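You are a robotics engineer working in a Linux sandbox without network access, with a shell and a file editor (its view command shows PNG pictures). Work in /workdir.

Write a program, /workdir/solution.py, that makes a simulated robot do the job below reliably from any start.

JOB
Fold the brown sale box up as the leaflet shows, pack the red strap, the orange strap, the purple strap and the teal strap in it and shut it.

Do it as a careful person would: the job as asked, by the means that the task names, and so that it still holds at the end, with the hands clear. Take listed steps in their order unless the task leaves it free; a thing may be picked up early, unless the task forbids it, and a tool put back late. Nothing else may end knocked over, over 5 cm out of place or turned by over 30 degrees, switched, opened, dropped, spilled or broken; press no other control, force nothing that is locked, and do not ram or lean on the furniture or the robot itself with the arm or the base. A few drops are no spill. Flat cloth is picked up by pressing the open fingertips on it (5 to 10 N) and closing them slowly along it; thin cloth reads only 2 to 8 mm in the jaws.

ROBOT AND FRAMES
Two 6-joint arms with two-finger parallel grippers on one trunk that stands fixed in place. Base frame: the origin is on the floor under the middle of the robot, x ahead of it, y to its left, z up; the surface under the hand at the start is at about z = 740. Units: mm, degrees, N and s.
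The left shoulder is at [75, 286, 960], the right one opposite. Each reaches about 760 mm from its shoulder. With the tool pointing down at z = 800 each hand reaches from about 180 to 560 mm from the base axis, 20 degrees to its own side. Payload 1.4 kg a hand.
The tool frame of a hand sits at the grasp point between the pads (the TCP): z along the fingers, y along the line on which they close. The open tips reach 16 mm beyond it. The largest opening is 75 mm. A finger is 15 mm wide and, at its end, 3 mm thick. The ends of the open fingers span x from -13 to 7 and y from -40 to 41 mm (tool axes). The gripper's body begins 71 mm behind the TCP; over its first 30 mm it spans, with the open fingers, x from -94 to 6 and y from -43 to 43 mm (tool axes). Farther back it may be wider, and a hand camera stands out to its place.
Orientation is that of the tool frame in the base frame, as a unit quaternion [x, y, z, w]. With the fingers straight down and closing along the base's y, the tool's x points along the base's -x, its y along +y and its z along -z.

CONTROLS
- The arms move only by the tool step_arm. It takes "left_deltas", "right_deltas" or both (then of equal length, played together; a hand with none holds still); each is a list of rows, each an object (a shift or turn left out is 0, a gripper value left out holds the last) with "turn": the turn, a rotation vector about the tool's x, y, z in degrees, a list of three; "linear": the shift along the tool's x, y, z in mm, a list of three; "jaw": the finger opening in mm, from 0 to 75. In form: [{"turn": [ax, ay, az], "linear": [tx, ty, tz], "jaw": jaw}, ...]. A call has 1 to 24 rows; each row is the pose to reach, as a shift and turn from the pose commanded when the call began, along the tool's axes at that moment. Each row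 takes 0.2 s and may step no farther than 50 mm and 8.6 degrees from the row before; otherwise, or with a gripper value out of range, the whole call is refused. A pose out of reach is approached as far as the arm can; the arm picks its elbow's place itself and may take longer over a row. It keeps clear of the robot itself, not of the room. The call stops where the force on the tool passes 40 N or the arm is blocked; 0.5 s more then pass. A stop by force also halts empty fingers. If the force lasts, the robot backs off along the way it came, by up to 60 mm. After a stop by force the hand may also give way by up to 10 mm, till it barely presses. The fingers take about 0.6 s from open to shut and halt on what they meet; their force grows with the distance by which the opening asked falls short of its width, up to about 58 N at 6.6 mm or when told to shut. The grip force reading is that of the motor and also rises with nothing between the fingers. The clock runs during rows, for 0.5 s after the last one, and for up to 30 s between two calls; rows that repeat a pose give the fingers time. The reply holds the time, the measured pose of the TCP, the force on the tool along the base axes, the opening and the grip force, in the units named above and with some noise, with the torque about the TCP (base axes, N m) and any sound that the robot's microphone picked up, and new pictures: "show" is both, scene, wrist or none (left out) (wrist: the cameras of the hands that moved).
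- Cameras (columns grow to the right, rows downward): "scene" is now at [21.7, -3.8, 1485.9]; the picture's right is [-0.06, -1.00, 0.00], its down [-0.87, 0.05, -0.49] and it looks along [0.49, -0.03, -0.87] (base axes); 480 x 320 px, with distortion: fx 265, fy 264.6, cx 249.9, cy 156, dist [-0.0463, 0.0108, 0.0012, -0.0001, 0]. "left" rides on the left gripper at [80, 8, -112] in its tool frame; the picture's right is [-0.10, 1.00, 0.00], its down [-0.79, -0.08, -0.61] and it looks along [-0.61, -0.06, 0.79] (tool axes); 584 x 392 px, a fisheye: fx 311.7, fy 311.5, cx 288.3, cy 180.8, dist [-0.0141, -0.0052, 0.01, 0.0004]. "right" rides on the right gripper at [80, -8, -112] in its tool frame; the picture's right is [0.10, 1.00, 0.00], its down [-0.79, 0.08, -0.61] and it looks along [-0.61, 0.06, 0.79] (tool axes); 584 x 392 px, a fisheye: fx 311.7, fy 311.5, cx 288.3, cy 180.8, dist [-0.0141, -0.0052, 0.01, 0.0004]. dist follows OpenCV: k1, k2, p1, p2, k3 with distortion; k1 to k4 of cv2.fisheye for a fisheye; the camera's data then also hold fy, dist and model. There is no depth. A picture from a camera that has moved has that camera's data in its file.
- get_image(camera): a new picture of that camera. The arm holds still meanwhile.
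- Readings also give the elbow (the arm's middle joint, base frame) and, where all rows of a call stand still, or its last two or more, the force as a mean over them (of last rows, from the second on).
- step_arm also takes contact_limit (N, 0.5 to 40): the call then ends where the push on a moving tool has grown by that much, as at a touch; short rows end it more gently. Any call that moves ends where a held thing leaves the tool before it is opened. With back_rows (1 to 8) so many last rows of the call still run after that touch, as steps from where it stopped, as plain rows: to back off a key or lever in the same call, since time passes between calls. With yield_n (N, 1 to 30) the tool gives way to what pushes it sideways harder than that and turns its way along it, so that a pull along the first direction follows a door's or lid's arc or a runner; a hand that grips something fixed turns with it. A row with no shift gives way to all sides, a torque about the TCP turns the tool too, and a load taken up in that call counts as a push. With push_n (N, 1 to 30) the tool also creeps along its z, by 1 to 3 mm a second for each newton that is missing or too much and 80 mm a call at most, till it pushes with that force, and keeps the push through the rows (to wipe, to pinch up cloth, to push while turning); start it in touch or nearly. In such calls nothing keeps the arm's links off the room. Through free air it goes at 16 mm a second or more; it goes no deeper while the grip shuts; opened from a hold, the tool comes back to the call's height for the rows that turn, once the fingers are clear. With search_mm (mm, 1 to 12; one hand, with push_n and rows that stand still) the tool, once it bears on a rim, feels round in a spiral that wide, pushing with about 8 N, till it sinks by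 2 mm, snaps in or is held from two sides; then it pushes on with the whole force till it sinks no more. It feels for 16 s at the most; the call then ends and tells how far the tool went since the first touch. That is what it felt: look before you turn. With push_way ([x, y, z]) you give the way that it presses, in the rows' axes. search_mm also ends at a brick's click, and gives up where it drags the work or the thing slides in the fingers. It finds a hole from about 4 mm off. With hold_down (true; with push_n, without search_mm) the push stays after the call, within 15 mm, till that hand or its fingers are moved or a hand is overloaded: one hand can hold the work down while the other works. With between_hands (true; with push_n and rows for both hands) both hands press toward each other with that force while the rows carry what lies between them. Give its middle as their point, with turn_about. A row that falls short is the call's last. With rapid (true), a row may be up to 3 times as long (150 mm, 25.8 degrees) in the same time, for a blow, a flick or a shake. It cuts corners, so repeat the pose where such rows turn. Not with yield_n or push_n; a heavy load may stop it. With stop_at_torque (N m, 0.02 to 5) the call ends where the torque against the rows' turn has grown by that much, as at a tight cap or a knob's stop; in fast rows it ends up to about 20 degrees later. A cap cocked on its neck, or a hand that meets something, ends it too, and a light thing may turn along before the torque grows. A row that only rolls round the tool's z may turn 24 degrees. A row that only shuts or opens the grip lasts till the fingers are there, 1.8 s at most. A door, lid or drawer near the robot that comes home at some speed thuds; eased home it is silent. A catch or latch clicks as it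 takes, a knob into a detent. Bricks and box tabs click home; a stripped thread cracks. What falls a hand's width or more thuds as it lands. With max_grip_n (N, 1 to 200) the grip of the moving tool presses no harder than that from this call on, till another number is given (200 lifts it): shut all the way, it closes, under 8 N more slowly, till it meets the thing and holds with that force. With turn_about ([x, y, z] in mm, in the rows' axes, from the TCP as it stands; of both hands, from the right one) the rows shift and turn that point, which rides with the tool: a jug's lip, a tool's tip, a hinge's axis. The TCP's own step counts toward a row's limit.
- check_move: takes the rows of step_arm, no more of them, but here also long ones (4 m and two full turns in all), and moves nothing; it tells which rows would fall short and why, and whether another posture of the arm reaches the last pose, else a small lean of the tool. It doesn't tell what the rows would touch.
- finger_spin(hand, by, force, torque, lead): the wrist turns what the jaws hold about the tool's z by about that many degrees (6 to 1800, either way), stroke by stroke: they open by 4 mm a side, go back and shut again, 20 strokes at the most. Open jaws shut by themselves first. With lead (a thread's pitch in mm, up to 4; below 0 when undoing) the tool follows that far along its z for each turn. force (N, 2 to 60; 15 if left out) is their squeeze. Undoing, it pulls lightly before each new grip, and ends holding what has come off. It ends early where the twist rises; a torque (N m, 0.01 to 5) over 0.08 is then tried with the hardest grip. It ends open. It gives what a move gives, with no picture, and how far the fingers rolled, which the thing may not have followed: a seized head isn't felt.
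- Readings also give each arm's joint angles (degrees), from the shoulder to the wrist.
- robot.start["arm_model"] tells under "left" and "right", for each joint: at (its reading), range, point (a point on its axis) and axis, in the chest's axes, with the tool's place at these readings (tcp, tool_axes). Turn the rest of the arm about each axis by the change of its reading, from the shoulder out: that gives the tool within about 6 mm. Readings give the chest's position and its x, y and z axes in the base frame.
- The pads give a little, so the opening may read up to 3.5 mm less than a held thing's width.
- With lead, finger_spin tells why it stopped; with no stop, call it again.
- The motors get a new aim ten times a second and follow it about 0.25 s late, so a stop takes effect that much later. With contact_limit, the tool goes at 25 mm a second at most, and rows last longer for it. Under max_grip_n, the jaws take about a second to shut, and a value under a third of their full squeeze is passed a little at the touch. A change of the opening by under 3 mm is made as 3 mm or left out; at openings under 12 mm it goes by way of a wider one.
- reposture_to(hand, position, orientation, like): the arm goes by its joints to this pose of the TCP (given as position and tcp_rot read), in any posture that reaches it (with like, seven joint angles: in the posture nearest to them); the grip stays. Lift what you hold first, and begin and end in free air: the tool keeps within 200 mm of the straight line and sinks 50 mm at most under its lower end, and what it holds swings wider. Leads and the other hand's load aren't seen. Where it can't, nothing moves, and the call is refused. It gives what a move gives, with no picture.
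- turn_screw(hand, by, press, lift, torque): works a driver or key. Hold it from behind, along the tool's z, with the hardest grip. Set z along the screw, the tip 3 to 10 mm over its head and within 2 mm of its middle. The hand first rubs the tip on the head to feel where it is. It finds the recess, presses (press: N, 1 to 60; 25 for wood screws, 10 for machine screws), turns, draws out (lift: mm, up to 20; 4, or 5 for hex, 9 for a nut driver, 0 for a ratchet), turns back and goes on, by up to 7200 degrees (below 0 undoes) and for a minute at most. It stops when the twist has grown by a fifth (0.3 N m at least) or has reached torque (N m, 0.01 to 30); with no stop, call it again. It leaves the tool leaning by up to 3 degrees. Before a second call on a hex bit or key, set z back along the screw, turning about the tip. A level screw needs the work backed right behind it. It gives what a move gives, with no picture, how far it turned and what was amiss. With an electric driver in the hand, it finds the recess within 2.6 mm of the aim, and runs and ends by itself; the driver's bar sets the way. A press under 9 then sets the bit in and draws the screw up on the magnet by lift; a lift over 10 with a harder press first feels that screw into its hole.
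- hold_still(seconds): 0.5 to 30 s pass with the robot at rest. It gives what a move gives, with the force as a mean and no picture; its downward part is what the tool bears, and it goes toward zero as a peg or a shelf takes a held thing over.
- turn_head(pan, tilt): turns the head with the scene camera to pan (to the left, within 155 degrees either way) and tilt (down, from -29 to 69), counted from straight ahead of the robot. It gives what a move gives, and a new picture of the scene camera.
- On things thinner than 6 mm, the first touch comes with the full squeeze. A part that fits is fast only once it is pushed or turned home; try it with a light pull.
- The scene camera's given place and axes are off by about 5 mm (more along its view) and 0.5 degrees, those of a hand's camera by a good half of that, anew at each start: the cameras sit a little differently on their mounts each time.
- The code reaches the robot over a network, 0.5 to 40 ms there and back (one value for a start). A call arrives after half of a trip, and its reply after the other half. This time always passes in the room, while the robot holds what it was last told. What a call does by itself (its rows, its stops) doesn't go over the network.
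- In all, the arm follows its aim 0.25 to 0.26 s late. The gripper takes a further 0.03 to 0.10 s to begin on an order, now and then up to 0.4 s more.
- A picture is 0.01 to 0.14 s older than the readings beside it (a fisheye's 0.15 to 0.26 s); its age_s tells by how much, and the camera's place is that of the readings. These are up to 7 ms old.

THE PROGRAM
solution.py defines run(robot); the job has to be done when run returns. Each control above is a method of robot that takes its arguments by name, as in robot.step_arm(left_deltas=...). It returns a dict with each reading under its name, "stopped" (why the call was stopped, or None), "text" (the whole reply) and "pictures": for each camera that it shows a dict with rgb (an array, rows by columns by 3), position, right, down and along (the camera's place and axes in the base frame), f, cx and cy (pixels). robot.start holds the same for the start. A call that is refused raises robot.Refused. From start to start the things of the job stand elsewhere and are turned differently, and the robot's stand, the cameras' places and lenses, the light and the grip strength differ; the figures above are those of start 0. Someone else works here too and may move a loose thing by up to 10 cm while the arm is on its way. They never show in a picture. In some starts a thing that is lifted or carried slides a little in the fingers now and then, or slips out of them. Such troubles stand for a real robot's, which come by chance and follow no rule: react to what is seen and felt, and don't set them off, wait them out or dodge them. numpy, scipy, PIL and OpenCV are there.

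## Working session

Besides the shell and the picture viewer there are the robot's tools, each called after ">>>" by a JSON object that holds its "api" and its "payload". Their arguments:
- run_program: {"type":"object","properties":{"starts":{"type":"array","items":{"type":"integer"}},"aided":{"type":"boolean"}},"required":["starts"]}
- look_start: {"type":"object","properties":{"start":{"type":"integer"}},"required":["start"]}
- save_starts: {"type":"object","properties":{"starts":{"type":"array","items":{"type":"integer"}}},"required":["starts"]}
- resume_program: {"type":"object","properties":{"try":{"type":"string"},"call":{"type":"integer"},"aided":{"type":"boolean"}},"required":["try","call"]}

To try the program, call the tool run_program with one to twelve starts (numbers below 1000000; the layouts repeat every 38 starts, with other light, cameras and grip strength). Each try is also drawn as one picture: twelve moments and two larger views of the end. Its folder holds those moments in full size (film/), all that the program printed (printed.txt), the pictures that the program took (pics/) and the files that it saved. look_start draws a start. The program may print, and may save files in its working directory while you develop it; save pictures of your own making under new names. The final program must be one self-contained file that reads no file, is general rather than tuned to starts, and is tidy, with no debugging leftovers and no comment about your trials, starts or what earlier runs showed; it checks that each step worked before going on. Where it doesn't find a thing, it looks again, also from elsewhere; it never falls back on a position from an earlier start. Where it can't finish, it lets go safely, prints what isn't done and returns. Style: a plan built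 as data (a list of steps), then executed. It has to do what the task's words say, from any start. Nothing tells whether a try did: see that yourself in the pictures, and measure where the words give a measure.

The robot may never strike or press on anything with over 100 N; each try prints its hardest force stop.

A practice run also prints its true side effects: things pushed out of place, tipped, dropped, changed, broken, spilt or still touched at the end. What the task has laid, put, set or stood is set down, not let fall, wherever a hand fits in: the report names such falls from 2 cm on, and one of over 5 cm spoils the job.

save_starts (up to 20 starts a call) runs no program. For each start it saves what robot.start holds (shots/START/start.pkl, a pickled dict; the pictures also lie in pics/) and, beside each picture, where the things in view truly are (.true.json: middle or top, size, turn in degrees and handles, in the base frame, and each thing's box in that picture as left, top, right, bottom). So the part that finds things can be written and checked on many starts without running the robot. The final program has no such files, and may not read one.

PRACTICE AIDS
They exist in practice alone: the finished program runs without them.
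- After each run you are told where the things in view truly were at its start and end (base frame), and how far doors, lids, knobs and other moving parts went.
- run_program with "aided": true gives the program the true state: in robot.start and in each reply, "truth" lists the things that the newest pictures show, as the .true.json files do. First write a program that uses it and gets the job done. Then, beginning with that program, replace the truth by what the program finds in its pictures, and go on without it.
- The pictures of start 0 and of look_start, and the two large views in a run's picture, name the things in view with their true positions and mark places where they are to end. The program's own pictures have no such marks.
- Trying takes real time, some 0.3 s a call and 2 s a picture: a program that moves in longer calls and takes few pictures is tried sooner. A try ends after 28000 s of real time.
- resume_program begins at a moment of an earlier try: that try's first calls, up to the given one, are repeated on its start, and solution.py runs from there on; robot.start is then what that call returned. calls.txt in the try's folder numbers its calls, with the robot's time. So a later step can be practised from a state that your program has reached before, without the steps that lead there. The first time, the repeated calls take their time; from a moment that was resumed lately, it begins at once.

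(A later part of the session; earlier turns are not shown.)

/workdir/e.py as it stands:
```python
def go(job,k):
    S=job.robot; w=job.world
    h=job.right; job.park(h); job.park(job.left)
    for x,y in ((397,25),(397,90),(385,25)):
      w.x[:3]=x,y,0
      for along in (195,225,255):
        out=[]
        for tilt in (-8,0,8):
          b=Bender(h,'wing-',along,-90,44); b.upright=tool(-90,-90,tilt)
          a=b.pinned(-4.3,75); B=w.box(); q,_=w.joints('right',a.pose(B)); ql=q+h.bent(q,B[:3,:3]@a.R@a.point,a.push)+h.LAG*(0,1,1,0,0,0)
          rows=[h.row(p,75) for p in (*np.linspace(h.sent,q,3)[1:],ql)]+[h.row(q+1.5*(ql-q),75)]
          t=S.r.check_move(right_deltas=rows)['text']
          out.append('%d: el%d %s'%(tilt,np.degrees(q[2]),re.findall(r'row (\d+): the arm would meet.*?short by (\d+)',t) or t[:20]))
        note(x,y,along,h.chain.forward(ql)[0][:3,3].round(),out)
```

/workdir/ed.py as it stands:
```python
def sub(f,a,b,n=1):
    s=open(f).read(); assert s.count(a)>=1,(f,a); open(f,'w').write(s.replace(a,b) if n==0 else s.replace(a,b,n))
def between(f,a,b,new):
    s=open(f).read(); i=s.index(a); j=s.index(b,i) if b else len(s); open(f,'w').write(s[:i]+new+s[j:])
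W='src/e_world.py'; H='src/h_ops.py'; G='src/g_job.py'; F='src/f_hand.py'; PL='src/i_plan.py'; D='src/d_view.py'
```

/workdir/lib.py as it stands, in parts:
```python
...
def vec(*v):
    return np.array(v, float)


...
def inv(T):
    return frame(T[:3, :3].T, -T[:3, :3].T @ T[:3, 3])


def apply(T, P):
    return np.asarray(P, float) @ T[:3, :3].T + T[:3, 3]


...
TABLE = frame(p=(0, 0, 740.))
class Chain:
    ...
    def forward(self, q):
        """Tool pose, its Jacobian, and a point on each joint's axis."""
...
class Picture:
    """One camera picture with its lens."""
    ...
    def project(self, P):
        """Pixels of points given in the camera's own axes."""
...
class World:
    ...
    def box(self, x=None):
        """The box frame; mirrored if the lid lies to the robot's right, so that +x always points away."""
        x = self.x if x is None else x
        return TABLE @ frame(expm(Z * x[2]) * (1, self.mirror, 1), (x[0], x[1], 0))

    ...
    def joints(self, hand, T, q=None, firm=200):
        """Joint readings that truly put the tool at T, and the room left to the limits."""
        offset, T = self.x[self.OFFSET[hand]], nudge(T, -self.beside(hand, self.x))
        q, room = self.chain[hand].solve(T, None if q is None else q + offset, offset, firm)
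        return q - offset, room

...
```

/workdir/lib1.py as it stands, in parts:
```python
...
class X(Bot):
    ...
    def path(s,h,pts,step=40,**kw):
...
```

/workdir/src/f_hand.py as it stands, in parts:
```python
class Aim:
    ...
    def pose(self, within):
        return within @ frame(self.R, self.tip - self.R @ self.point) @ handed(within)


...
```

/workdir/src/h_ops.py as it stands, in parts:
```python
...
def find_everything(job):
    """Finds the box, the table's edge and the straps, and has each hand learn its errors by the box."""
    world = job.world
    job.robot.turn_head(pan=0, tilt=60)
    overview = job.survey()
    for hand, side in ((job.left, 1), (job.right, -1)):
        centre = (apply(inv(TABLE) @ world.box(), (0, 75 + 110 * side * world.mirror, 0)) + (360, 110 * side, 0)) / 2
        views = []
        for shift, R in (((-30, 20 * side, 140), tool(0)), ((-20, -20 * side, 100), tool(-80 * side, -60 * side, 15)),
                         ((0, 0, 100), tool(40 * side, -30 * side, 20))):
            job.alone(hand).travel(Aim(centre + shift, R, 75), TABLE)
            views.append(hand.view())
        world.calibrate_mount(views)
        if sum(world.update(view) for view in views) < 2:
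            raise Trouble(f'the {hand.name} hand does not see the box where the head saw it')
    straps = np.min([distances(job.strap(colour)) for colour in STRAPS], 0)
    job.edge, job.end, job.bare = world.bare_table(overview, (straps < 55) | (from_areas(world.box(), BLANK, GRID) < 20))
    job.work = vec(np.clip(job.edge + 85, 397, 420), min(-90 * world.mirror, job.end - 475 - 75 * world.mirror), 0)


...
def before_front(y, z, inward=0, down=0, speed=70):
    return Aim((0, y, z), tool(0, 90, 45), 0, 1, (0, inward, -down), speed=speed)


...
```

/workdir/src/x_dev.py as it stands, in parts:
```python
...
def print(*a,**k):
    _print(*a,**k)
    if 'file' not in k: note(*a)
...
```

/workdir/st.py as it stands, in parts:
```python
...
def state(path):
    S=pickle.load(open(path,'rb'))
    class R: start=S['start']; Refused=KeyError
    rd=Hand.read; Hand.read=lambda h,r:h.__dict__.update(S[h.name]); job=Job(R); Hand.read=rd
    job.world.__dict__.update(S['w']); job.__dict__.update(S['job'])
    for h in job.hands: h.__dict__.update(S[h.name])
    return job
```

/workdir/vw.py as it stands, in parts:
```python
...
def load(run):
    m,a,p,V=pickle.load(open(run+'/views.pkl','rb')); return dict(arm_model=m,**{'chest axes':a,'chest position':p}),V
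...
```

```bash
cd /workdir && cat src/d_view.py src/e_world.py src/x_dev.py st.py mk.sh
```

```text
# Hue, how far it may be off, least saturation and least brightness, once greys are made neutral.
COLOURS = {'card': (35, 8, .2, .15), 'red': (1, 12, .42, .2), 'orange': (21, 7.5, .5, .35),
           'purple': (263, 20, .3, .2), 'teal': (180, 16, .3, .2)}


class Picture:
    """One camera picture with its lens."""

    def __init__(self, data, hand=None):
        self.data, self.rgb, self.hand = data, np.asarray(data['rgb'], np.float32), hand and hand.name
        axes = np.array([data['right'], data['down'], data['along']], float).T
        self.pose = frame(expm(logm(axes)), data['position'])
        self.own = np.zeros(self.rgb.shape[:2], np.uint8)
        if hand:
            self.q, self.jaw, self.on_tool = hand.q, hand.width, inv(hand.reading) @ self.pose
            finger = vec((7, 0, 16), (7, 3, 16), (-5, 0, 16), (7, 30, -55), (-45, 0, -55), (7, 30, -72), (7, 0, -72))
            body = [(x, y, z) for x in (8, -30) for y in (-60, -30, 0, 30, 60) for z in (-63, -120)]
            for part in [body] + [(finger + Y * self.jaw / 2) * (1, side, 1) for side in (-1, 1)]:
                pixels = self.project(apply(inv(self.on_tool), part)).astype(np.int32)
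                cv2.fillConvexPoly(self.own, cv2.convexHull(pixels), 1)
            self.own = cv2.dilate(self.own, np.ones((9, 9)))
        smooth = cv2.GaussianBlur(self.rgb, (0, 0), .7)
        self.light = smooth.mean(2)
        self.brown = (smooth[..., 0] - smooth[..., 2]) / (self.light + 10)
        grey = (np.ptp(smooth, axis=2) < .3 * smooth.max(2)) & (self.light > .3 * np.percentile(self.light, 95))
        self.hsv = cv2.cvtColor(smooth / np.median(smooth[grey], 0), cv2.COLOR_RGB2HSV)

    def mask(self, colour):
        hue, within, saturation, value = COLOURS[colour]
        return np.float32((np.abs(wrap(self.hsv[..., 0] - hue)) < within) & (self.hsv[..., 1] > saturation)
                          & (self.hsv[..., 2] > value))

    def project(self, P):
        """Pixels of points given in the camera's own axes."""
        c, k = self.data, self.data['dist']
        x, y, z = np.moveaxis(P, -1, 0)
        if c['model'] == 'fisheye':
            r = np.hypot(x, y) + 1e-9
            t = np.arctan2(r, z)
            scale = t * np.polyval([k[3], k[2], k[1], k[0], 1], t * t) / r
            u, v = x * scale, y * scale
        else:
            a, b = x / np.maximum(z, 1), y / np.maximum(z, 1)
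            r2 = np.minimum(a * a + b * b, 2.5)
            scale = np.polyval([k[4], k[1], k[0], 1], r2)
            u = a * scale + 2 * k[2] * a * b + k[3] * (r2 + 2 * a * a)
            v = b * scale + k[2] * (r2 + 2 * b * b) + 2 * k[3] * a * b
        return np.stack([c['cx'] + c['f'] * u, c['cy'] + c['fy'] * v], -1)

    def sample(self, layer, uv, outside=np.nan):
        return map_coordinates(layer, [uv[..., 1], uv[..., 0]], order=1, cval=outside)

    def finger_end(self, guess):
        """Pixel of the dark fingertip that stands out upward near the guess, or None."""
        u, v = np.round(guess).astype(int)
        patch = self.rgb[v - 22:v + 34, u - 30:u + 31].mean(2)
        dark, clear = np.percentile(patch[-8:], 10), np.median(patch[:8])
        if clear < 1.5 * dark:
            return None
        _, labels = cv2.connectedComponents((patch < .65 * dark + .35 * clear).astype(np.uint8))
        finger = labels == labels[-3, patch[-3].argmin()]
        top = np.flatnonzero(finger.any(1))[0]
        if not 4 < top < 44:
            return None
        middle = int(np.flatnonzero(finger[top + 2]).mean())
        if not 8 < middle < 52:
            return None
        end = patch[top - 4:top + 7, middle - 8:middle + 9]
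        dark, clear = np.sort(end[-2:].ravel())[:4].mean(), np.median(end[:2])
        cover = np.clip(1.4 * (clear - end) / (clear - dark) - .2, 0, 1)
        row = np.interp(3, np.maximum.accumulate(cover.sum(1)), np.arange(11))
        band = cover[int(row) + 1:int(row) + 4].sum(0)
        if not 9 < band.sum() < 27:
            return None
        return vec(u - 38 + middle + band @ np.arange(17) / band.sum(), v - 26 + top + row)

    def card_edges(self, pixels, normals, reach):
        """Looks along each normal for the step from card to background.  Returns how far off it
        lies, where one was found, and where neither the frame nor a gripper is in the way."""
        far = np.ceil(reach.max(initial=3))
        steps = np.arange(-far - 4, far + 4.1, .5)
        lines = pixels[:, None] + normals[:, None] * steps[:, None]
        brown, light = self.sample(self.brown, lines), self.sample(self.light, lines)
        drop = brown[:, 4:-12] - brown[:, 12:-4]
        usable = np.isfinite(drop) & (np.abs(steps[8:-8]) <= reach[:, None])
        drop = np.where(usable, drop, -1)
        rows, best = np.arange(len(pixels)), (drop - .002 * np.abs(steps[8:-8])).argmax(1)
        around = rows[:, None], best[:, None] + np.arange(17)
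        edge, step = (brown * (light + 10))[around], brown[around][:, :3].mean(1) - brown[around][:, -3:].mean(1)
        inside, outside = edge[:, :3].mean(1), edge[:, -3:].mean(1)
        part = np.clip((edge[:, 2:-2] - outside[:, None]) / (inside - outside + 1e-9)[:, None], 0, 1).sum(1)
        miss = steps[best + 2] + .5 * (part - .5)
        free = self.sample(self.own, pixels, 1) == 0
        found = free & (drop[rows, best] > .2) & (step > .2) & (inside > 1.4 * outside)
        card = np.median(light[rows, best][found]) if found.any() else 100
        middle = len(steps) // 2
        return miss, found, found | free & (light[:, middle - 8:middle + 9].min(1) > .55 * card)

    def edge_strength(self, pixels, normals, bare):
        """From 0 to 1, how clearly an edge of card shows at each pixel: by colour against the bare
        background, by shade against other card.  NaN where the frame or a gripper is in the way."""
        lines = pixels[:, None] + normals[:, None] * vec(-3.5, -1.5, 1.5, 3.5)[:, None]
        brown, light = self.sample(self.brown, lines), np.log(self.sample(self.light, lines) + 5)
        colour, shade = brown[:, :2] - brown[:, :1:-1], np.abs(light[:, :2] - light[:, :1:-1])
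        strength = np.clip(np.where(bare[:, None], colour / .3, shade / .25), 0, 1).mean(1)
        gripper = (self.sample(self.hsv[..., 2], lines) < .45) & (brown < .3)
        hidden = (self.sample(self.own, pixels, 1) > 0) | gripper[:, 0] | gripper[:, -1] & ~bare
        return np.where(hidden, np.nan, strength)

CELL = 3.
GRID = np.stack(np.meshgrid(np.arange(100, 860, CELL), np.arange(-620, 620, CELL), [0], indexing='ij'), -1)[:, :, 0]
STRAP_RADIUS, STRAP_HEIGHT = 25., 20.
NARROW = 425.  # The least room to the left in which the arms can work.


class World:
    """What is known of the box and of the robot's own errors, as one Kalman filter."""
    BOX, SCENE = slice(0, 3), slice(27, 33)
    OFFSET = {'left': slice(3, 9), 'right': slice(9, 15)}
    REST = {'left': slice(15, 21), 'right': slice(21, 27)}
    CREASE = {name: 32 + k for k, name in enumerate(NAMES) if k}
    REST_SPREAD = vec(1.2, 1.2, 1.2, .004, .004, .004)
    SURE = np.radians(3)
    LEVELLED = np.radians([0, 35, 95, 45, 90, 0])  # In this posture, joint offsets only turn the tool.

    def __init__(self, start):
        self.chain = {hand: Chain(start, hand) for hand in HANDS}
        self.level = {hand: self.chain[hand].forward(self.LEVELLED)[1] * (np.arange(6) < 3)[:, None] for hand in HANDS}
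        self.mount = {hand: np.zeros(6) for hand in HANDS}
        self.seen_at = {hand: np.zeros(6) for hand in HANDS}
        self.x, self.mirror = np.zeros(32 + len(NAMES)), 1
        offsets = np.radians([.7, .8, 1.4, 3.2, 1.6, 1.8])
        self.P = np.diag(np.r_[30, 30, .1, offsets, offsets, self.REST_SPREAD, self.REST_SPREAD,
                               5, 5, 8, .01, .01, .01, [.003] * (len(NAMES) - 1)] ** 2)

    def box(self, x=None):
        """The box frame; mirrored if the lid lies to the robot's right, so that +x always points away."""
        x = self.x if x is None else x
        return TABLE @ frame(expm(Z * x[2]) * (1, self.mirror, 1), (x[0], x[1], 0))

    def angles(self, x=None):
        x = self.x if x is None else x
        return {name: np.degrees(x[i]) for name, i in self.CREASE.items()}

    def beside(self, hand, x):
        """How far the tool is from where the joints, with their offsets, would put it."""
        return x[self.REST[hand]] - self.level[hand] @ x[self.OFFSET[hand]]

    def tool(self, hand, q, x=None):
        """True pose of the tool at joint readings q."""
        x = self.x if x is None else x
        return nudge(self.chain[hand].forward(q + x[self.OFFSET[hand]])[0], self.beside(hand, x))

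    def joints(self, hand, T, q=None, firm=200):
        """Joint readings that truly put the tool at T, and the room left to the limits."""
        offset, T = self.x[self.OFFSET[hand]], nudge(T, -self.beside(hand, self.x))
        q, room = self.chain[hand].solve(T, None if q is None else q + offset, offset, firm)
        return q - offset, room

    def loosen(self, shift=3., turn=1.5):
        self.P[self.BOX, self.BOX] += np.diag(vec(shift, shift, np.radians(turn)) ** 2)

    def expect(self, name, angle, spread):
        i = self.CREASE[name]
        self.P[i], self.P[:, i] = 0, 0
        self.x[i], self.P[i, i] = np.radians(angle), np.radians(spread) ** 2

    def camera(self, view, x=None):
        """True pose of a view's camera, the point about which its errors turn it, and how it
        moves with the filter's state."""
        x = self.x if x is None else x
        follows = np.zeros((6, len(x)))
        if view.hand is None:
            follows[:, self.SCENE] = np.eye(6)
            pose = nudge(view.pose, x[self.SCENE])
            return pose, pose[:3, 3], follows
        offset = self.OFFSET[view.hand]
        follows[:, offset] = self.chain[view.hand].forward(view.q + x[offset])[1] - self.level[view.hand]
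        follows[:, self.REST[view.hand]] = np.eye(6)
        T = self.tool(view.hand, view.q, x)
        return T @ nudge(view.on_tool, self.mount[view.hand]), T[:3, 3], follows

    def calibrate_mount(self, views):
        """Places a hand's camera on its tool by where the open fingertips show in its pictures."""
        ends = [vec(6.3, side * (views[0].jaw / 2 + 1.7), 15) for side in (-1, 1)]
        pixels = lambda d: views[0].project(apply(inv(nudge(views[0].on_tool, np.r_[d, 0, 0, 0])), ends))
        found = [[p for p in (view.finger_end(guess) for view in views) if p is not None] for guess in pixels([0] * 3)]
        if all(found):
            found, d = np.array([np.median(f, 0) for f in found]), np.zeros(3)
            for _ in range(3):
                J = np.array([(pixels(d + step) - pixels(d)).ravel() for step in np.eye(3)]).T
                d += np.linalg.solve(J.T @ J + .02 * np.eye(3), J.T @ (found - pixels(d)).ravel() - .02 * d)
            self.mount[views[0].hand][:3] = d

    def unsure(self):
        return [name for name, i in self.CREASE.items() if self.P[i, i] > self.SURE ** 2]

    def marks(self, x=None, which=slice(None)):
        """Places, outward ways and panel normals of the outline marks, in the box frame."""
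        panels = placed(self.angles(x))
        T = np.array([panels[name] for name in NAMES])[MARK_PANEL[which]]
        turned = lambda v: np.einsum('nij,nj->ni', T[:, :3, :3], v[which])
        return turned(MARKS) + T[:, :3, 3], turned(MARK_OUT), T[:, :3, 2]

    def outline(self, view, x, names):
        """The marks of these panels that stand out from what is behind them: numbers, places, pixels,
        outward normals in the picture, and whether it is the bare background that is behind them."""
        marks = np.flatnonzero(np.isin(MARK_PANEL, [NAMES.index(name) for name in names]))
        to_camera = inv(self.camera(view, x)[0]) @ self.box(x)
        eye, (P, out, up) = inv(to_camera)[:3, 3], self.marks(x, marks)
        across = unit(np.cross(np.cross(up, out), P - eye))
        across *= np.sign((across * out).sum(1))[:, None]
        P += up * (CARD / 2 * np.sign((across * up).sum(1)))[:, None]
        step = across * np.linalg.norm(P - eye, axis=1)[:, None]
        behind = first_hit(placed(self.angles(x)), eye, np.r_[P + .004 * step, P + .02 * step]).reshape(2, -1).min(0)
        pixels = view.project(apply(to_camera, P))
        normals = unit(view.project(apply(to_camera, P + across)) - pixels)
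        return [a[behind > 1.025] for a in (marks, apply(self.box(x), P), pixels, normals, np.isinf(behind))]

    def slopes(self, view, x, P, marks, normals):
        """How the marks move along their normals in the picture with the filter's state."""
        camera, centre, follows = self.camera(view, x)
        pixels = lambda P: (view.project(apply(inv(camera), P)) * normals).sum(1)
        now = pixels(P)
        g = np.array([(pixels(P + .1 * axis) - now) / .1 for axis in np.eye(3)]).T
        box, panels = self.box(x), placed(self.angles(x))
        J = -np.c_[g, np.cross(P - centre, g)] @ follows
        J[:, :2], J[:, 2] = g[:, :2], np.cross(P - box[:3, 3], g)[:, 2]
        for name, i in self.CREASE.items():
            _, crease, way, _ = PANELS[name]
            T = box @ panels[name]
            moves = np.isin(MARK_PANEL[marks], [NAMES.index(n) for n in family(name)])
            axis = self.mirror * T[:3, :3] @ np.cross(way, Z)
            J[:, i] = moves * (np.cross(P - apply(T, (*crease, CARD / 2)), g) @ axis)
        return J

    def age(self, hand, q):
        """The part of an arm's error that the joint offsets leave over fades as the arm moves; it is
        greater with the elbow stretched."""
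        keep, i = np.exp(-np.linalg.norm(q - self.seen_at[hand]) / .5), self.REST[hand]
        spread = self.REST_SPREAD * (1 + max(0, 58 - np.degrees(q[2])) / 7)
        self.x[i] *= keep
        self.P[i] *= keep
        self.P[:, i] *= keep
        self.P[i, i] += (1 - keep ** 2) * np.diag(spread ** 2)
        self.seen_at[hand] = q

    def fit(self, view, x):
        """Best state for this view, searched from x; its covariance; the share of the outline that
        shows where it should.  Panels on unsure creases are left out."""
        known, names = np.linalg.inv(self.P), set(NAMES).difference(*map(family, self.unsure()))
        for most in (36, 24, 14, 8, 5, 3, 3):
            *found, bare = self.outline(view, x, names)
            marks, P, pixels, normals = (a[bare] for a in found)
            if not len(marks):
                return x, self.P, 0
            J = self.slopes(view, x, P, marks, normals)
            reach = np.clip(2 + 3 * np.sqrt(np.einsum('ij,jk,ik->i', J, self.P, J)), 3, most)
            miss, found, in_view = view.card_edges(pixels, normals, reach)
            J, miss, reach, step = J[found], miss[found], reach[found], np.zeros(len(x))
            for tight in (1.5, 2.5, 4, 5):
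                weight = 1 / (1 + ((miss - J @ step) / np.maximum(.8, reach / tight)) ** 2)
                weight /= np.maximum(1, reach / 4) ** 2
                spread = np.linalg.inv(known + J.T @ (J * weight[:, None]))
                step = spread @ (J.T @ (weight * miss) - known @ (x - self.x))
            x = x + step
        return x, (spread + spread.T) / 2, (np.abs(miss - J @ step) < 1.5).sum() / max(in_view.sum(), 30)

    def search_crease(self, view, x, name):
        """The angle at which the edges of a panel, and of those on it, show best, if need be a few pixels
        beside their place; None if none stands out."""
        i, x = self.CREASE[name], x.copy()
        names = set(family(name)).difference(*[family(n) for n in self.unsure() if n in family(name)[1:]])
        expected, spread = np.degrees(self.x[i]), np.degrees(np.sqrt(self.P[i, i]))
        angles, scores = np.arange(max(expected - 2.5 * spread, -35 if 'ear' in name else -3), expected + 2.5 * spread, 1.5), []
        for angle in angles:
            x[i] = np.radians(angle)
            pixels, normals, bare = self.outline(view, x, names)[2:]
            scores.append([np.nansum(view.edge_strength(pixels + shift * normals, normals, bare) - .35)
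                           - .5 * ((angle - expected) / spread) ** 2 - .1 * abs(shift) for shift in (0, -2, 2, -4, 4, -6, 6)])
        scores = np.array(scores)
        return next((angles[best.argmax()] for best in (scores[:, 0], scores.max(1)) if best.max() > 3), None)

    def update(self, view):
        """Takes a view in, if the box shows in it about where it should."""
        if view.hand:
            self.age(view.hand, view.q)
        x, spread, share = self.fit(view, self.x)
        unsure = self.unsure()
        if share > .5 and unsure:
            for name in unsure:
                angle = None if name in sum((family(n)[1:] for n in self.unsure()), []) else self.search_crease(view, x, name)
                if angle is not None:
                    self.expect(name, angle, 2)
                    x[self.CREASE[name]] = np.radians(angle)
            x, spread, share = self.fit(view, x)
        if share > .5:
            self.x, self.P = x, spread
        return share > .5

    def from_above(self, view, layer, level=0, grid=GRID):
        """A layer of the view as it would lie on the grid at this height over the table."""
        points = apply(inv(self.camera(view)[0]) @ TABLE, grid + level * Z)
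        return view.sample(layer, view.project(points), 0) * (points[..., 2] > 0)

    def search_box(self, view, turns):
        """Puts the box where its shape, turned by one of these angles, covers the most card in the view."""
        card, half = np.float32(self.from_above(view, view.mask('card')) - .4), 130
        around = np.stack(np.meshgrid(*[CELL * np.arange(-half, half + 1)] * 2, [0], indexing='ij'), -1).reshape(-1, 3)
        eye = apply(inv(self.box()), self.camera(view)[0][:3, 3])
        shape = np.isfinite(first_hit(placed(self.angles()), eye, around * (1, self.mirror, 1)))
        shape = np.float32(shape.reshape(2 * half + 1, -1))
        shape = 2 * shape - cv2.dilate(shape, np.ones((15, 15)))
        turned = lambda turn: cv2.warpAffine(shape, cv2.getRotationMatrix2D((half, half), turn, 1), shape.shape)
        scores = np.array([cv2.filter2D(card, -1, turned(turn), borderType=cv2.BORDER_CONSTANT) for turn in turns])
        k, row, column = np.unravel_index(scores.argmax(), scores.shape)
        yaw = wrap(turns[k])
        if abs(yaw) > 90:
            yaw, self.mirror = wrap(yaw + 180), -self.mirror
        self.x[self.BOX] = *GRID[row, column, :2], np.radians(yaw)
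        self.loosen(8, 3)

    def find_strap(self, view, colour, close=False):
        """Middle of the coiled strap of this colour on the table, or None.  In a close, clear view
        its width tells its distance better than the height of the camera does."""
        def footprint(grid, band):
            levels = STRAP_HEIGHT * (vec(.2, .8) if close else vec(.5))
            layers = [np.float32(self.from_above(view, mask, level, grid) > .5) for level in levels]
            return np.min([cv2.morphologyEx(layer, cv2.MORPH_CLOSE, np.ones((band, band))) for layer in layers], 0)

        mask, radius = view.mask(colour), CELL * np.hypot(*np.mgrid[-16:17, -16:17])
        disc, ring = radius < STRAP_RADIUS, (radius > STRAP_RADIUS + 14) & (radius < STRAP_RADIUS + 23)
        score = cv2.filter2D(footprint(GRID, 3), -1, disc / disc.sum() - 2 * ring / ring.sum())
        black = np.float32((view.hsv[..., 1:] < .35).all(2) & (view.own == 0))
        score -= cv2.filter2D(self.from_above(view, black), -1, (radius < 48) / (radius < 48).sum())
        if score.max() < .55:
            return None
        best = GRID[np.unravel_index(score.argmax(), score.shape)]
        eye = self.camera(view)[0][:3, 3] * (1, 1, 0)
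        around = np.stack(np.meshgrid(*[np.arange(-46, 47)] * 2, [0]), -1)[:, :, 0]
        sight = frame(rot(Z, bearing(best - eye)), best)
        cells = around[(footprint(apply(sight, around), 7) > 0) & (np.linalg.norm(around, axis=2) < STRAP_RADIUS + 14)]
        scale = np.clip(2 * STRAP_RADIUS / (np.ptp(cells[:, 1]) + 1), .75, 1.25) if close else 1
        return eye + scale * (apply(sight, (cells.min(0) + cells.max(0)) / 2) - eye)

    def bare_table(self, view, known):
        """The x of the table's front edge, the y of its left end (a wall stands there), and for each
        cell the distance to anything that is neither bare table nor on the known cells."""
        saturation, value = (self.from_above(view, view.hsv[..., k]) for k in (1, 2))
        grey, xs, ys = (saturation < .12) & (value > .1), GRID[:, 0, 0], GRID[0, :, 1]
        shade = np.log(np.where(grey, value, np.nan))

        def straight_edges(shade, least):
            step = np.abs(shade[4:] - shade[:-4])
            return (np.nan_to_num(step) > least).sum(1) > .6 * np.maximum(np.isfinite(step).sum(1), 60)

        edge = xs[4:][straight_edges(shade[:, np.abs(ys) < 380], .06) & (xs[4:] < self.x[0] - SIDE)].max(initial=xs[0])
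        ends = ys[4:][straight_edges(shade[xs > 560].T, .05) & (ys[4:] > NARROW - 30)]
        near = np.linalg.norm(GRID[..., :2] - self.x[:2], axis=2) < 350
        bare = known | grey & (np.abs(value / np.median(value[grey & near & (xs[:, None] > edge)]) - 1) < .3)
        return edge, max(min(ends, default=0), NARROW), CELL * cv2.distanceTransform(np.uint8(bare), cv2.DIST_L2, 5)

import pickle,copy
np.set_printoptions(precision=1,suppress=True,linewidth=200)
TN={'left side':'side-','right side':'side+','left front ear':'front ear-','right front ear':'front ear+','left back ear':'back ear-','right back ear':'back ear+','front wall':'front','wall top':'top','inner wall':'inner','back wall':'back','lid':'lid','left lid wing':'wing-','right lid wing':'wing+','lid flap':'flap'}
SH=dict(zip(TN.values(),'S- S+ FE- FE+ BE- BE+ F T I B L W- W+ FL'.split()))
LOG=open('log.txt','w'); VERB=[0]
def note(*a): print(*a,file=LOG,flush=True)
class Spy:
    def __init__(s,robot):
        s.r=robot; s.start=robot.start; s.Refused=robot.Refused; s.raw={}; s.box=None; s.n=0; s.t=0; s.shown={}; s.things={}; s.mirror=1; s.see(robot.start)
    @property
    def ang(s): return {(k if s.mirror>0 else k.translate({43:45,45:43})):v for k,v in s.raw.items()}
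    def see(s,r):
        s.t=r.get('time_s',s.t)
        for t in r.get('truth',[]):
            n=t['name'][15:]
            if t['name']=='brown sale box':
                s.box=t
                if s.n==0: s.mirror=1 if abs(t['yaw'])<90 else -1
            elif n in TN and 'now' in t: s.raw[TN[n]]=t['now']
            elif t['name'].endswith(' strap') and 'centre' in t: s.things[t['name'][:-6]]=t
        for l in r.get('text','').split('\n'):
            if any(w in l for w in ('reach','heard')): note('   !!',l.replace('out of reach, approached as far as the arm can','OOR')[:130])
        if r.get('stopped'): note('   !! stop',s.n,r['stopped'][:75],*['%s %s F%s'%(h[0],r[h+'_position'],r[h+'_force']) for h in HANDS if h in r['stopped'] and 'held' not in r['stopped']])
    def __getattr__(s,k):
        def f(**kw):
            s.n+=1; r=getattr(s.r,k)(**kw)
            if k=='check_move':
                if 'every row' not in r['text']: note('   chk',r['text'][:230])
                return r
            s.see(r); s.last=r; return r
        return f
    def news(s):
        ch={k:v for k,v in s.ang.items() if abs(v-s.shown.get(k,0))>1.4}; s.shown.update(ch)
        return ' '.join('%s %.0f'%(SH[k],v) for k,v in ch.items())+(' tilt%d'%s.box['tilt'] if s.box and s.box['tilt'] else '')
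    def truth(s):
        b=s.box; return vec(*b['centre'][:2],wrap(b['yaw']+(s.mirror<0)*180)) if b else np.zeros(3)
SPY=[None]; VIEWS=[]; OFF=[np.zeros(3)]
def boxerr(w): return w.x[:3]*(1,1,57.3)-SPY[0].truth()
_update=World.update
def update(w,view):
    S=SPY[0]; uns=w.unsure(); pre={k:copy.deepcopy(v) for k,v in w.__dict__.items() if k!='chain'}; shares=[]; fit=w.fit
    def spyfit(v,x): o=fit(v,x); shares.append(o[2]); return o
    w.fit=spyfit; ok=_update(w,view); del w.fit
    a=w.angles(); T=S.ang; e=boxerr(w)
    VIEWS.append(dict(pre=pre,view={k:(v if k!='data' else {**v,'rgb':None}) for k,v in view.__dict__.items() if k in('data','hand','q','jaw','on_tool','pose')},png=cv2.imencode('.jpg',np.asarray(view.data['rgb'])[...,::-1],[1,98,cv2.IMWRITE_JPEG_SAMPLING_FACTOR,cv2.IMWRITE_JPEG_SAMPLING_FACTOR_444])[1],own=np.packbits(view.own),ang=T,box=S.truth(),x=w.x.copy()))
    bad=[k for k in a if k in T and abs(a[k]-T[k])>5 and k not in w.unsure() and k not in uns]
    note('  v%d %s %s%s box %s err %s'%(len(VIEWS)-1,(view.hand or 's')[0],'/'.join('%.2f'%x for x in shares),'' if ok else ' FAIL',w.x[:3]*(1,1,57.3),e),' '.join('%s %s(%.0f)'%(SH[k],'?' if k in w.unsure() else '%.0f'%a[k],T.get(k,-99)) for k in uns),'| off:'*bool(bad),' '.join('%s %.0f(%.0f)'%(SH[k],a[k],T[k]) for k in bad))
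    if ok: OFF[0]=e
    S.news(); return ok
World.update=update
_find=World.find_strap
def find_strap(w,view,colour,close=False):
    p=_find(w,view,colour,close); q=_find(w,view,colour) if close and p is not None else None; t=SPY[0].things.get(colour); note('  strap',colour,(view.hand or 's')[0],p if p is None else p[:2],'' if q is None else 'plane%s'%(q-p)[:2],t and (t['centre'],t['tilt'])); return p
World.find_strap=find_strap
_go=Hand.go
def go_(h,*aims,**k):
    _go(h,*aims,**k); S=SPY[0]; w=h.world; nw=S.news(); d=OFF[0]-boxerr(w)
    if nw or VERB[0] or aims[-1].push.any():
        a=copy.copy(aims[-1]); a.point=a.point*(1,0,1)+Y*np.sign(a.point[1])*h.width/2; W=h.frame(k.get('within'))
        note('    %d %s d%s F%s w%.0f g%.0f %s%s'%(S.n,h.name[0],h.tip(a,k.get('within'))-a.tip,(W[:3,:3].T@h.force).round(0),h.width,S.last.get(h.name+'_grasp_force',0),'box%+.0f%+.0f%+.0f° '%tuple(d) if np.abs(d).max()>2 else '',nw))
Hand.go=go_
_cd=Bender.come_down
def cd(b,rest):
    r=_cd(b,rest)
    if rest<13: note('    trim %.1f elbow %.0f'%(asin(np.hypot(*b.upright[:2,2])),np.degrees(b.hand.q[2])))
    return r
Bender.come_down=cd
def snapshot(job,k):
    S=job.robot
    st=dict(k=k,start={k:S.start[k] for k in ('arm_model','chest axes','chest position')},w={k:v for k,v in job.world.__dict__.items() if k!='chain'},spy={k:getattr(S,k) for k in ('n','raw','box','things','mirror')},off=OFF[0],
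        job={k:v for k,v in job.__dict__.items() if k not in('robot','world','left','right','hands','seen')})
    st['job']['bare']=None if job.bare is None else np.minimum(job.bare,255).astype(np.uint8)
    for h in job.hands: st[h.name]={k:v for k,v in h.__dict__.items() if k not in('robot','world','chain','other')}
    pickle.dump(st,open('s%02d.pkl'%k,'wb'))
def restore(robot):
    if STATE: robot.start.update({k:v for k,v in STATE['start'].items() if k not in robot.start})
    S=SPY[0]=Spy(robot)
    if STATE: rd=Hand.read; Hand.read=lambda h,r:h.__dict__.update(STATE[h.name])
    job=Job(S)
    if STATE:
        Hand.read=rd; S.__dict__.update(STATE['spy']); job.world.__dict__.update(STATE['w']); job.__dict__.update(STATE['job']); OFF[0]=STATE['off']
        if job.bare is not None: job.bare=job.bare.astype(float)
        for h in job.hands: h.__dict__.update(STATE[h.name])
    return job
_print=print
def print(*a,**k):
    _print(*a,**k)
    if 'file' not in k: note(*a)
def steps(job,first,last):
    S=job.robot
    for k in range(first,min(last+1,len(PLAN))):
        snapshot(job,k); note('== %d %s | call %d t%.0f'%(k,PLAN[k].text,S.n,S.t),'edge %s end %s work %s'%(job.edge,job.end,job.work) if k==1 else '')
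        if not carry_out(job,PLAN[k]): print('FAILED',k,PLAN[k].text); return False
    snapshot(job,k+1); note('== %d | call %d t%.0f'%(k+1,S.n,S.t)); return True
def run(robot):
    job=restore(robot)
    try: go(job,STATE['k'] if STATE else 0)
    finally: pickle.dump((job.robot.start['arm_model'],job.robot.start['chest axes'],job.robot.start['chest position'],VIEWS),open('views.pkl','wb'))
import pickle,os,numpy as np
os.system('cat /workdir/src/[a-i]_*.py > /workdir/lib.py')
from lib import *
np.set_printoptions(precision=1,suppress=True,linewidth=200)
def state(path):
    S=pickle.load(open(path,'rb'))
    class R: start=S['start']; Refused=KeyError
    rd=Hand.read; Hand.read=lambda h,r:h.__dict__.update(S[h.name]); job=Job(R); Hand.read=rd
    job.world.__dict__.update(S['w']); job.__dict__.update(S['job'])
    for h in job.hands: h.__dict__.update(S[h.name])
    return job
#!/bin/bash
# mk.sh LAST_STEP [state.pkl] : dev build (e.py appended if EXP=1)
cd /workdir
cat src/[a-i]_*.py > lib.py
cat lib.py src/x_dev.py > solution.py
if [ -n "$2" ]; then python3 - "$2" >> solution.py <<'P'
import sys,base64,zlib,pickle
print("import base64,zlib\nSTATE=pickle.loads(zlib.decompress(base64.b64decode(%r)))"%base64.b64encode(zlib.compress(open(sys.argv[1],'rb').read())))
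print('resume at call',pickle.load(open(sys.argv[1],'rb'))['spy']['n'],file=sys.stderr)
P
else echo "STATE=None" >> solution.py; fi
echo "TRIES=${TRIES:-8}; VERB[0]=${VERB:-0}" >> solution.py
echo "def go(job,k): steps(job,k,$1)" >> solution.py
if [ -n "$EXP" ]; then cat e.py >> solution.py; fi
python3 -m py_compile solution.py; date
```

```bash
cd /workdir && ls shots/29 shots/29/pics; python3 - <<'E'
import json,glob
for s in range(38):
    T=json.load(open(f'shots/{s}/pics/000_scene.true.json'))
    T=T if isinstance(T,list) else T.get('things',T)
    if s==29:
        for t in T: print({k:v for k,v in t.items() if k!='box'})
E
python3 - <<'E'
import sys; sys.path.insert(0,'/workdir')
from st import *
job=state('runs/125_start29/s12.pkl'); w=job.world; h=job.right
print(job.work,job.edge,job.end)
for a in (before_front(-212,50),before_front(-208,8),before_front(-180,3)):
    q,room=w.joints('right',a.pose(w.box()))
    T,J,P=h.chain.forward(q)
    print(np.degrees(q),room,T[:3,3]); print(P)
E
```

```text
shots/29:
pics
start.pkl

shots/29/pics:
000_left.json
000_left.png
000_left.true.json
000_right.json
000_right.png
000_right.true.json
000_scene.json
000_scene.png
000_scene.true.json
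{'name': 'brown sale box', 'centre': [331.0, 83.0, 741.0], 'size': [163.0, 173.0, 3.0], 'yaw': -16.0, 'tilt': 0, 'foot_top_z': [740.0, 743.0]}
{'name': 'red strap', 'centre': [350.0, 471.0, 750.0], 'size': [50.0, 50.0, 20.0], 'yaw': 143.0, 'tilt': 0, 'foot_top_z': [740.0, 760.0]}
{'name': 'brown sale box inside', 'top': [331.0, 85.0, 743.0], 'size': [136.0, 136.0], 'yaw': -16.0}
{'name': 'orange strap', 'centre': [271.0, 446.0, 750.0], 'size': [50.0, 50.0, 20.0], 'yaw': 96.0, 'tilt': 0, 'foot_top_z': [740.0, 760.0]}
{'name': 'purple strap', 'centre': [361.0, -335.0, 750.0], 'size': [50.0, 50.0, 20.0], 'yaw': -135.0, 'tilt': 0, 'foot_top_z': [740.0, 760.0]}
{'name': 'teal strap', 'centre': [424.0, -236.0, 750.0], 'size': [50.0, 50.0, 20.0], 'yaw': 80.0, 'tilt': 0, 'foot_top_z': [740.0, 760.0]}
{'name': 'brown sale box wall top', 'centre': [292.0, -50.0, 741.0], 'moves': 'turns', 'axis': [-0.96, 0.28, 0.0], 'pivot': [293.0, -47.0, 741.0], 'now': -0.0, 'shut_open': [90.0, 0.0]}
{'name': 'brown sale box inner wall', 'centre': [284.0, -77.0, 741.0], 'handles': [[280.0, -92.0, 741.0]], 'moves': 'turns', 'axis': [-0.96, 0.28, 0.0], 'pivot': [291.0, -53.0, 741.0], 'now': 0.0, 'shut_open': [90.0, 0.0]}
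{'name': 'brown sale box front wall', 'centre': [300.0, -24.0, 741.0], 'moves': 'turns', 'axis': [-0.96, 0.28, 0.0], 'pivot': [307.0, 0.0, 741.0], 'now': -0.0, 'shut_open': [90.0, 0.0]}
{'name': 'brown sale box left front ear', 'centre': [197.0, 5.0, 741.0], 'handles': [[201.0, -20.0, 741.0]], 'moves': 'turns', 'axis': [-0.96, 0.28, 0.0], 'pivot': [205.0, 33.0, 741.0], 'now': -0.0, 'shut_open': [90.0, 0.0]}
{'name': 'brown sale box right front ear', 'centre': [401.0, -54.0, 741.0], 'handles': [[391.0, -75.0, 741.0]], 'moves': 'turns', 'axis': [-0.96, 0.28, 0.0], 'pivot': [410.0, -26.0, 741.0], 'now': -0.0, 'shut_open': [90.0, 0.0]}
{'name': 'brown sale box left side', 'centre': [229.0, 113.0, 741.0], 'moves': 'turns', 'axis': [0.28, 0.96, 0.0], 'pivot': [252.0, 106.0, 741.0], 'now': 0.0, 'shut_open': [90.0, 0.0]}
{'name': 'brown sale box left lid wing', 'centre': [300.0, 322.0, 741.0], 'handles': [[290.0, 337.0, 741.0]], 'moves': 'turns', 'axis': [0.28, 0.96, 0.0], 'pivot': [317.0, 314.0, 741.0], 'now': 0.0, 'shut_open': [90.0, 0.0]}
{'name': 'brown sale box lid', 'centre': [391.0, 292.0, 741.0], 'moves': 'turns', 'axis': [0.96, -0.28, 0.0], 'pivot': [368.0, 214.0, 741.0], 'now': 0.0, 'shut_open': [90.0, 0.0]}
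{'name': 'brown sale box left back ear', 'centre': [260.0, 219.0, 741.0], 'handles': [[275.0, 237.0, 741.0]], 'moves': 'turns', 'axis': [0.96, -0.28, 0.0], 'pivot': [251.0, 193.0, 741.0], 'now': 0.0, 'shut_open': [90.0, 0.0]}
{'name': 'brown sale box back wall', 'centre': [362.0, 190.0, 741.0], 'moves': 'turns', 'axis': [0.96, -0.28, 0.0], 'pivot': [355.0, 167.0, 741.0], 'now': -0.0, 'shut_open': [90.0, 0.0]}
[397. -90.   0.] 208.0 574.0
[-20.4  48.2  90.6  59.6  48.  -24.8] 28.39226670724214 [ 393.5 -320.1  804.5]
[[  60.1 -299.9  919. ]
 [  78.9 -306.9  959.9]
 [ 263.2 -375.5 1135.9]
 [ 456.9 -447.7  991.3]
 [ 470.2 -452.8  908.5]
 [ 435.6 -414.7  896.1]]
[-19.9  53.8  91.4  52.7  47.8 -24.1] 35.30933458669309 [ 394.1 -316.2  762.1]
[[  60.1 -299.9  919. ]
 [  78.9 -306.7  959.9]
 [ 279.1 -379.1 1116. ]
 [ 457.  -443.5  949.1]
 [ 471.  -448.6  866.5]
 [ 436.2 -410.8  853.8]]
[-16.   52.5  95.4  46.5  46.8 -18.9] 41.52620685109205 [ 395.4 -288.4  756.7]
[[  60.1 -299.9  919. ]
 [  79.3 -305.4  959.9]
 [ 280.6 -362.9 1120.7]
 [ 454.7 -412.8  945.1]
 [ 473.8 -418.3  863.5]
 [ 437.5 -382.8  848.5]]
```

```bash
cd /workdir && python3 - <<'E'
import sys,glob,json,re; sys.path.insert(0,'/workdir')
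from st import *
ims=[]
for s in range(38):
    ds=sorted(glob.glob(f'runs/*_start{s}'),key=lambda d:int(re.search(r'/(\d+)_',d)[1]))
    f=None
    for d in ds[::-1]:
        fs=sorted(glob.glob(d+'/pics/00[2-9]_scene.png'))
        if fs: f=fs[0]; break
    f=f or f'shots/{s}/pics/000_scene.png'
    c=json.load(open(f[:-3]+'json')); c['rgb']=cv2.imread(f)[...,::-1]
    v=Picture(c)
    g=np.stack(np.meshgrid(np.arange(750,250,-2.5),np.arange(-250,-700,-2.5),[0],indexing='ij'),-1)[:,:,0]
    uv=v.project(apply(inv(v.pose)@TABLE,g)).astype(np.float32)
    im=cv2.remap(cv2.imread(f),uv[...,0],uv[...,1],1)
    cv2.circle(im,(int((449-250)/2.5),int((750-471)/2.5)),12,(0,255,255),1)
    cv2.putText(im,str(s),(2,14),0,.5,(0,255,0),1)
    ims.append(im)
ims+=[ims[0]*0]*2
cv2.imwrite('tmp.png',np.vstack([np.hstack(ims[i:i+8]) for i in range(0,40,8)]))
E
```

```text
(no output)
```

View /workdir/tmp.png

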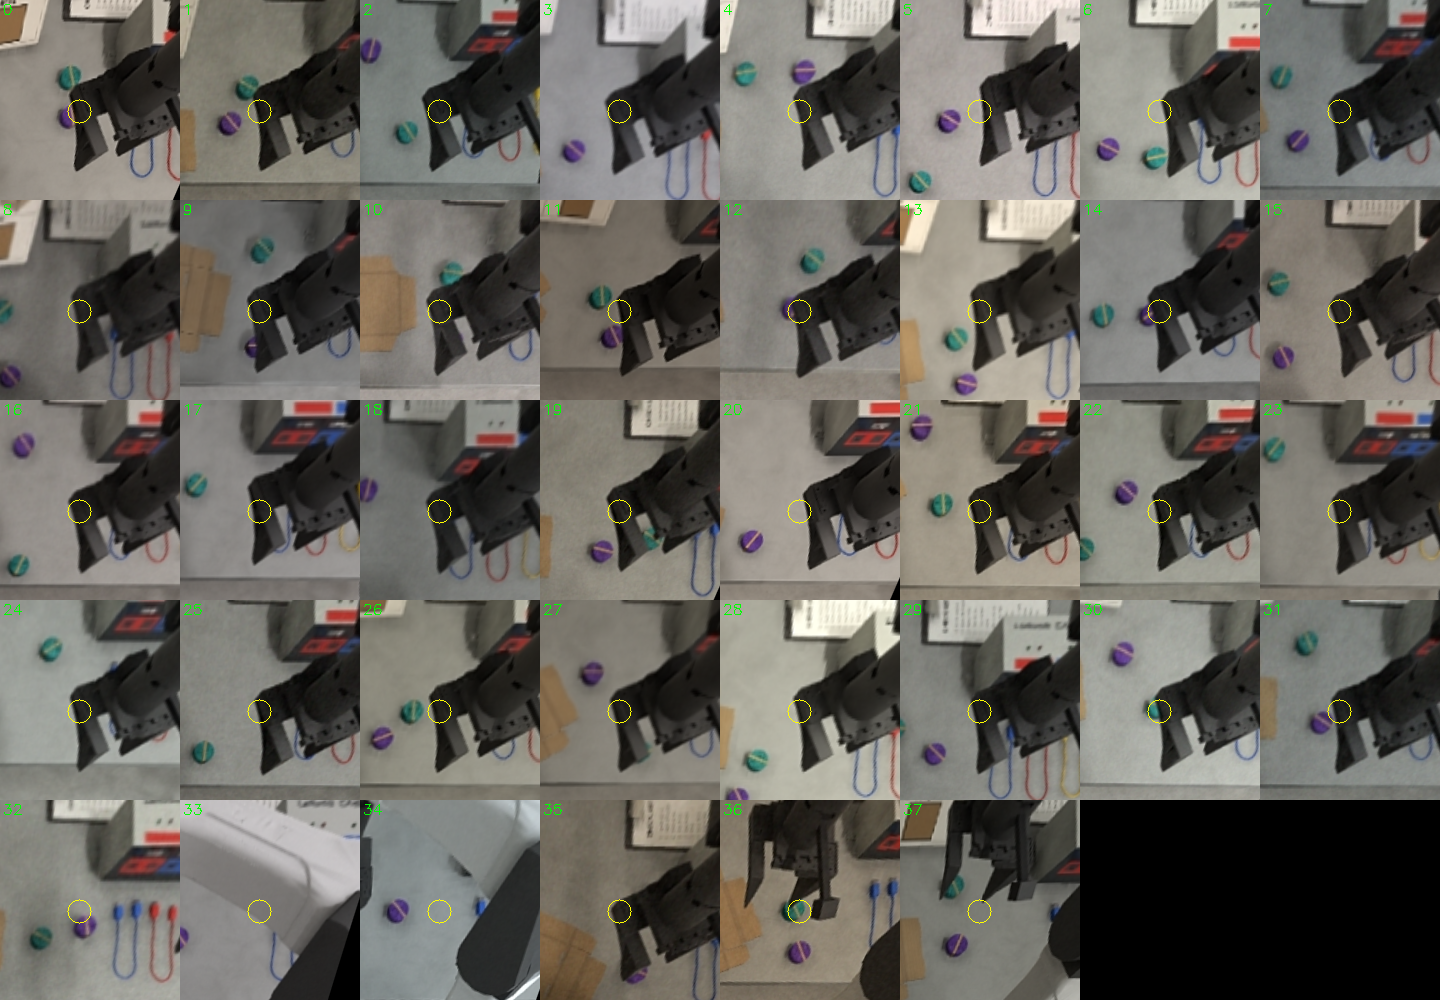

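```bash
cd /workdir && python3 - <<'E'
import cv2,numpy as np
a=cv2.imread('shots/32/pics/000_scene.png')[40:200,300:480]; b=cv2.imread('runs/125_start29/pics/007_scene.png')[40:200,300:480]
cv2.imwrite('tmp.png',np.hstack([cv2.resize(x,None,fx=4,fy=4,interpolation=cv2.INTER_CUBIC) for x in (a,b)]))
E
```

```text
(no output)
```

View /workdir/tmp.png

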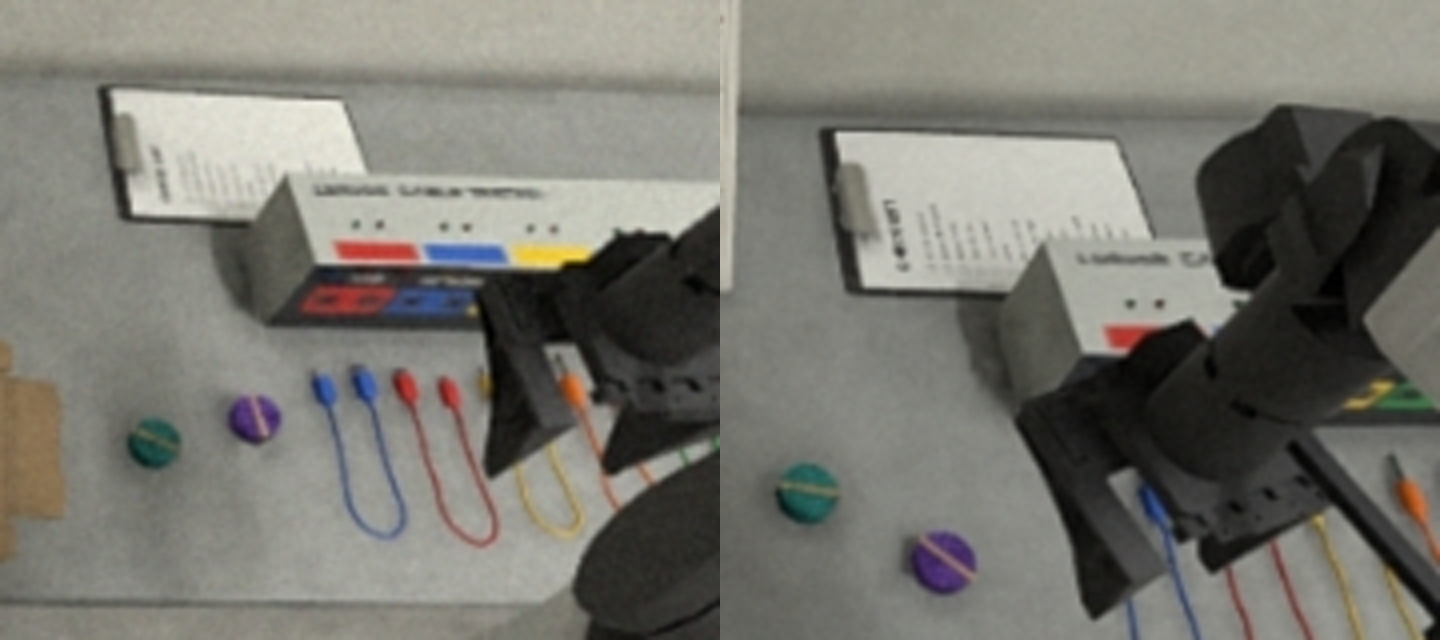

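```bash
cd /workdir && python3 - <<'E'
import sys,glob,json,re; sys.path.insert(0,'/workdir')
from st import *
from scipy.optimize import least_squares
def pic(f):
    c=json.load(open(f[:-3]+'json')); c['rgb']=cv2.imread(f)[...,::-1]; return Picture(c)
for f,(b,t) in (('shots/32/pics/000_scene.png',((268,325),(315,265))),('runs/125_start29/pics/007_scene.png',((1020-720,415),(1083-720,355)))):
    v=pic(f); px=np.array([b,t])/4+(299.6,39.6)
    r=least_squares(lambda p:(v.project(apply(inv(v.pose)@TABLE,[(p[0],p[1],0),p]))-px).ravel(),[500,-450,100]); print(f,r.x,r.fun)
E
grep -h "edge" runs/12[0-5]_*/log.txt | wc -l; for d in runs/12[0-5]_start*; do echo $d $(grep -h " edge " $d/log.txt | sed 's/.*edge/edge/'); done
```

```text
shots/32/pics/000_scene.png [ 552.3 -503.5   98.7] [-0.2 -0.2  0.2  0.2]
runs/125_start29/pics/007_scene.png [ 501.8 -437.2   99.3] [ 1.4  1.1 -1.2 -1. ]
28
runs/120_start10 edge 304.0 end 425.0 work [397. 25. 0.]
runs/120_start12 edge 352.0 end 425.0 work [ 420. -125. 0.]
runs/120_start24 edge 352.0 end 526.0 work [420. -90. 0.]
runs/120_start3 edge 205.0 end 478.0 work [397. -90. 0.]
runs/120_start5 edge 205.0 end 475.0 work [397. -90. 0.]
runs/120_start8 edge 205.0 end 523.0 work [397. -90. 0.]
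runs/121_start10 edge 304.0 end 425.0 work [397. 25. 0.]
runs/121_start13 edge 205.0 end 425.0 work [ 397. -125. 0.]
runs/121_start14 edge 304.0 end 475.0 work [397. -90. 0.]
runs/121_start15 edge 253.0 end 478.0 work [397. -90. 0.]
runs/121_start18 edge 247.0 end 574.0 work [397. -90. 0.]
runs/121_start3 edge 205.0 end 478.0 work [397. -90. 0.]
runs/122_start10
runs/123_start10
runs/124_start0 edge 253.0 end 475.0 work [397. -90. 0.]
runs/124_start16 edge 304.0 end 425.0 work [ 397. -125. 0.]
runs/124_start19 edge 205.0 end 427.0 work [ 397. -123. 0.]
runs/124_start2 edge 304.0 end 523.0 work [397. -90. 0.]
runs/124_start4 edge 208.0 end 425.0 work [ 397. -125. 0.]
runs/124_start6 edge 253.0 end 523.0 work [397. -90. 0.]
runs/124_start7 edge 304.0 end 523.0 work [397. -90. 0.]
runs/124_start9 edge 301.0 end 425.0 work [ 397. -125. 0.]
runs/125_start19 edge 205.0 end 425.0 work [ 397. -125. 0.]
runs/125_start22 edge 304.0 end 526.0 work [397. -90. 0.]
runs/125_start25 edge 304.0 end 520.0 work [397. -90. 0.]
runs/125_start26 edge 304.0 end 472.0 work [397. -90. 0.]
runs/125_start27 edge 304.0 end 430.0 work [ 397. -120. 0.]
runs/125_start28 edge 205.0 end 475.0 work [397. -90. 0.]
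runs/125_start29 edge 208.0 end 574.0 work [397. -90. 0.]
runs/125_start30 edge 304.0 end 425.0 work [ 397. -125. 0.]
```

```bash
cd /workdir && python3 - <<'E'
from ed import *
sub(H,"""    job.work = vec(np.clip(job.edge + 85, 397, 420), min(-90 * world.mirror, job.end - 475 - 75 * world.mirror), 0)
""","""    leftmost = job.end - 475 - 75 * world.mirror  # The wrists need room by the wall, and by what stands on the right.
    job.work = vec(np.clip(job.edge + 85, 397, 420), np.clip(-90 * world.mirror, leftmost - 60, leftmost), 0)
""")
E
./mk.sh 21
```

```text
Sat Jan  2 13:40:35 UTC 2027
```

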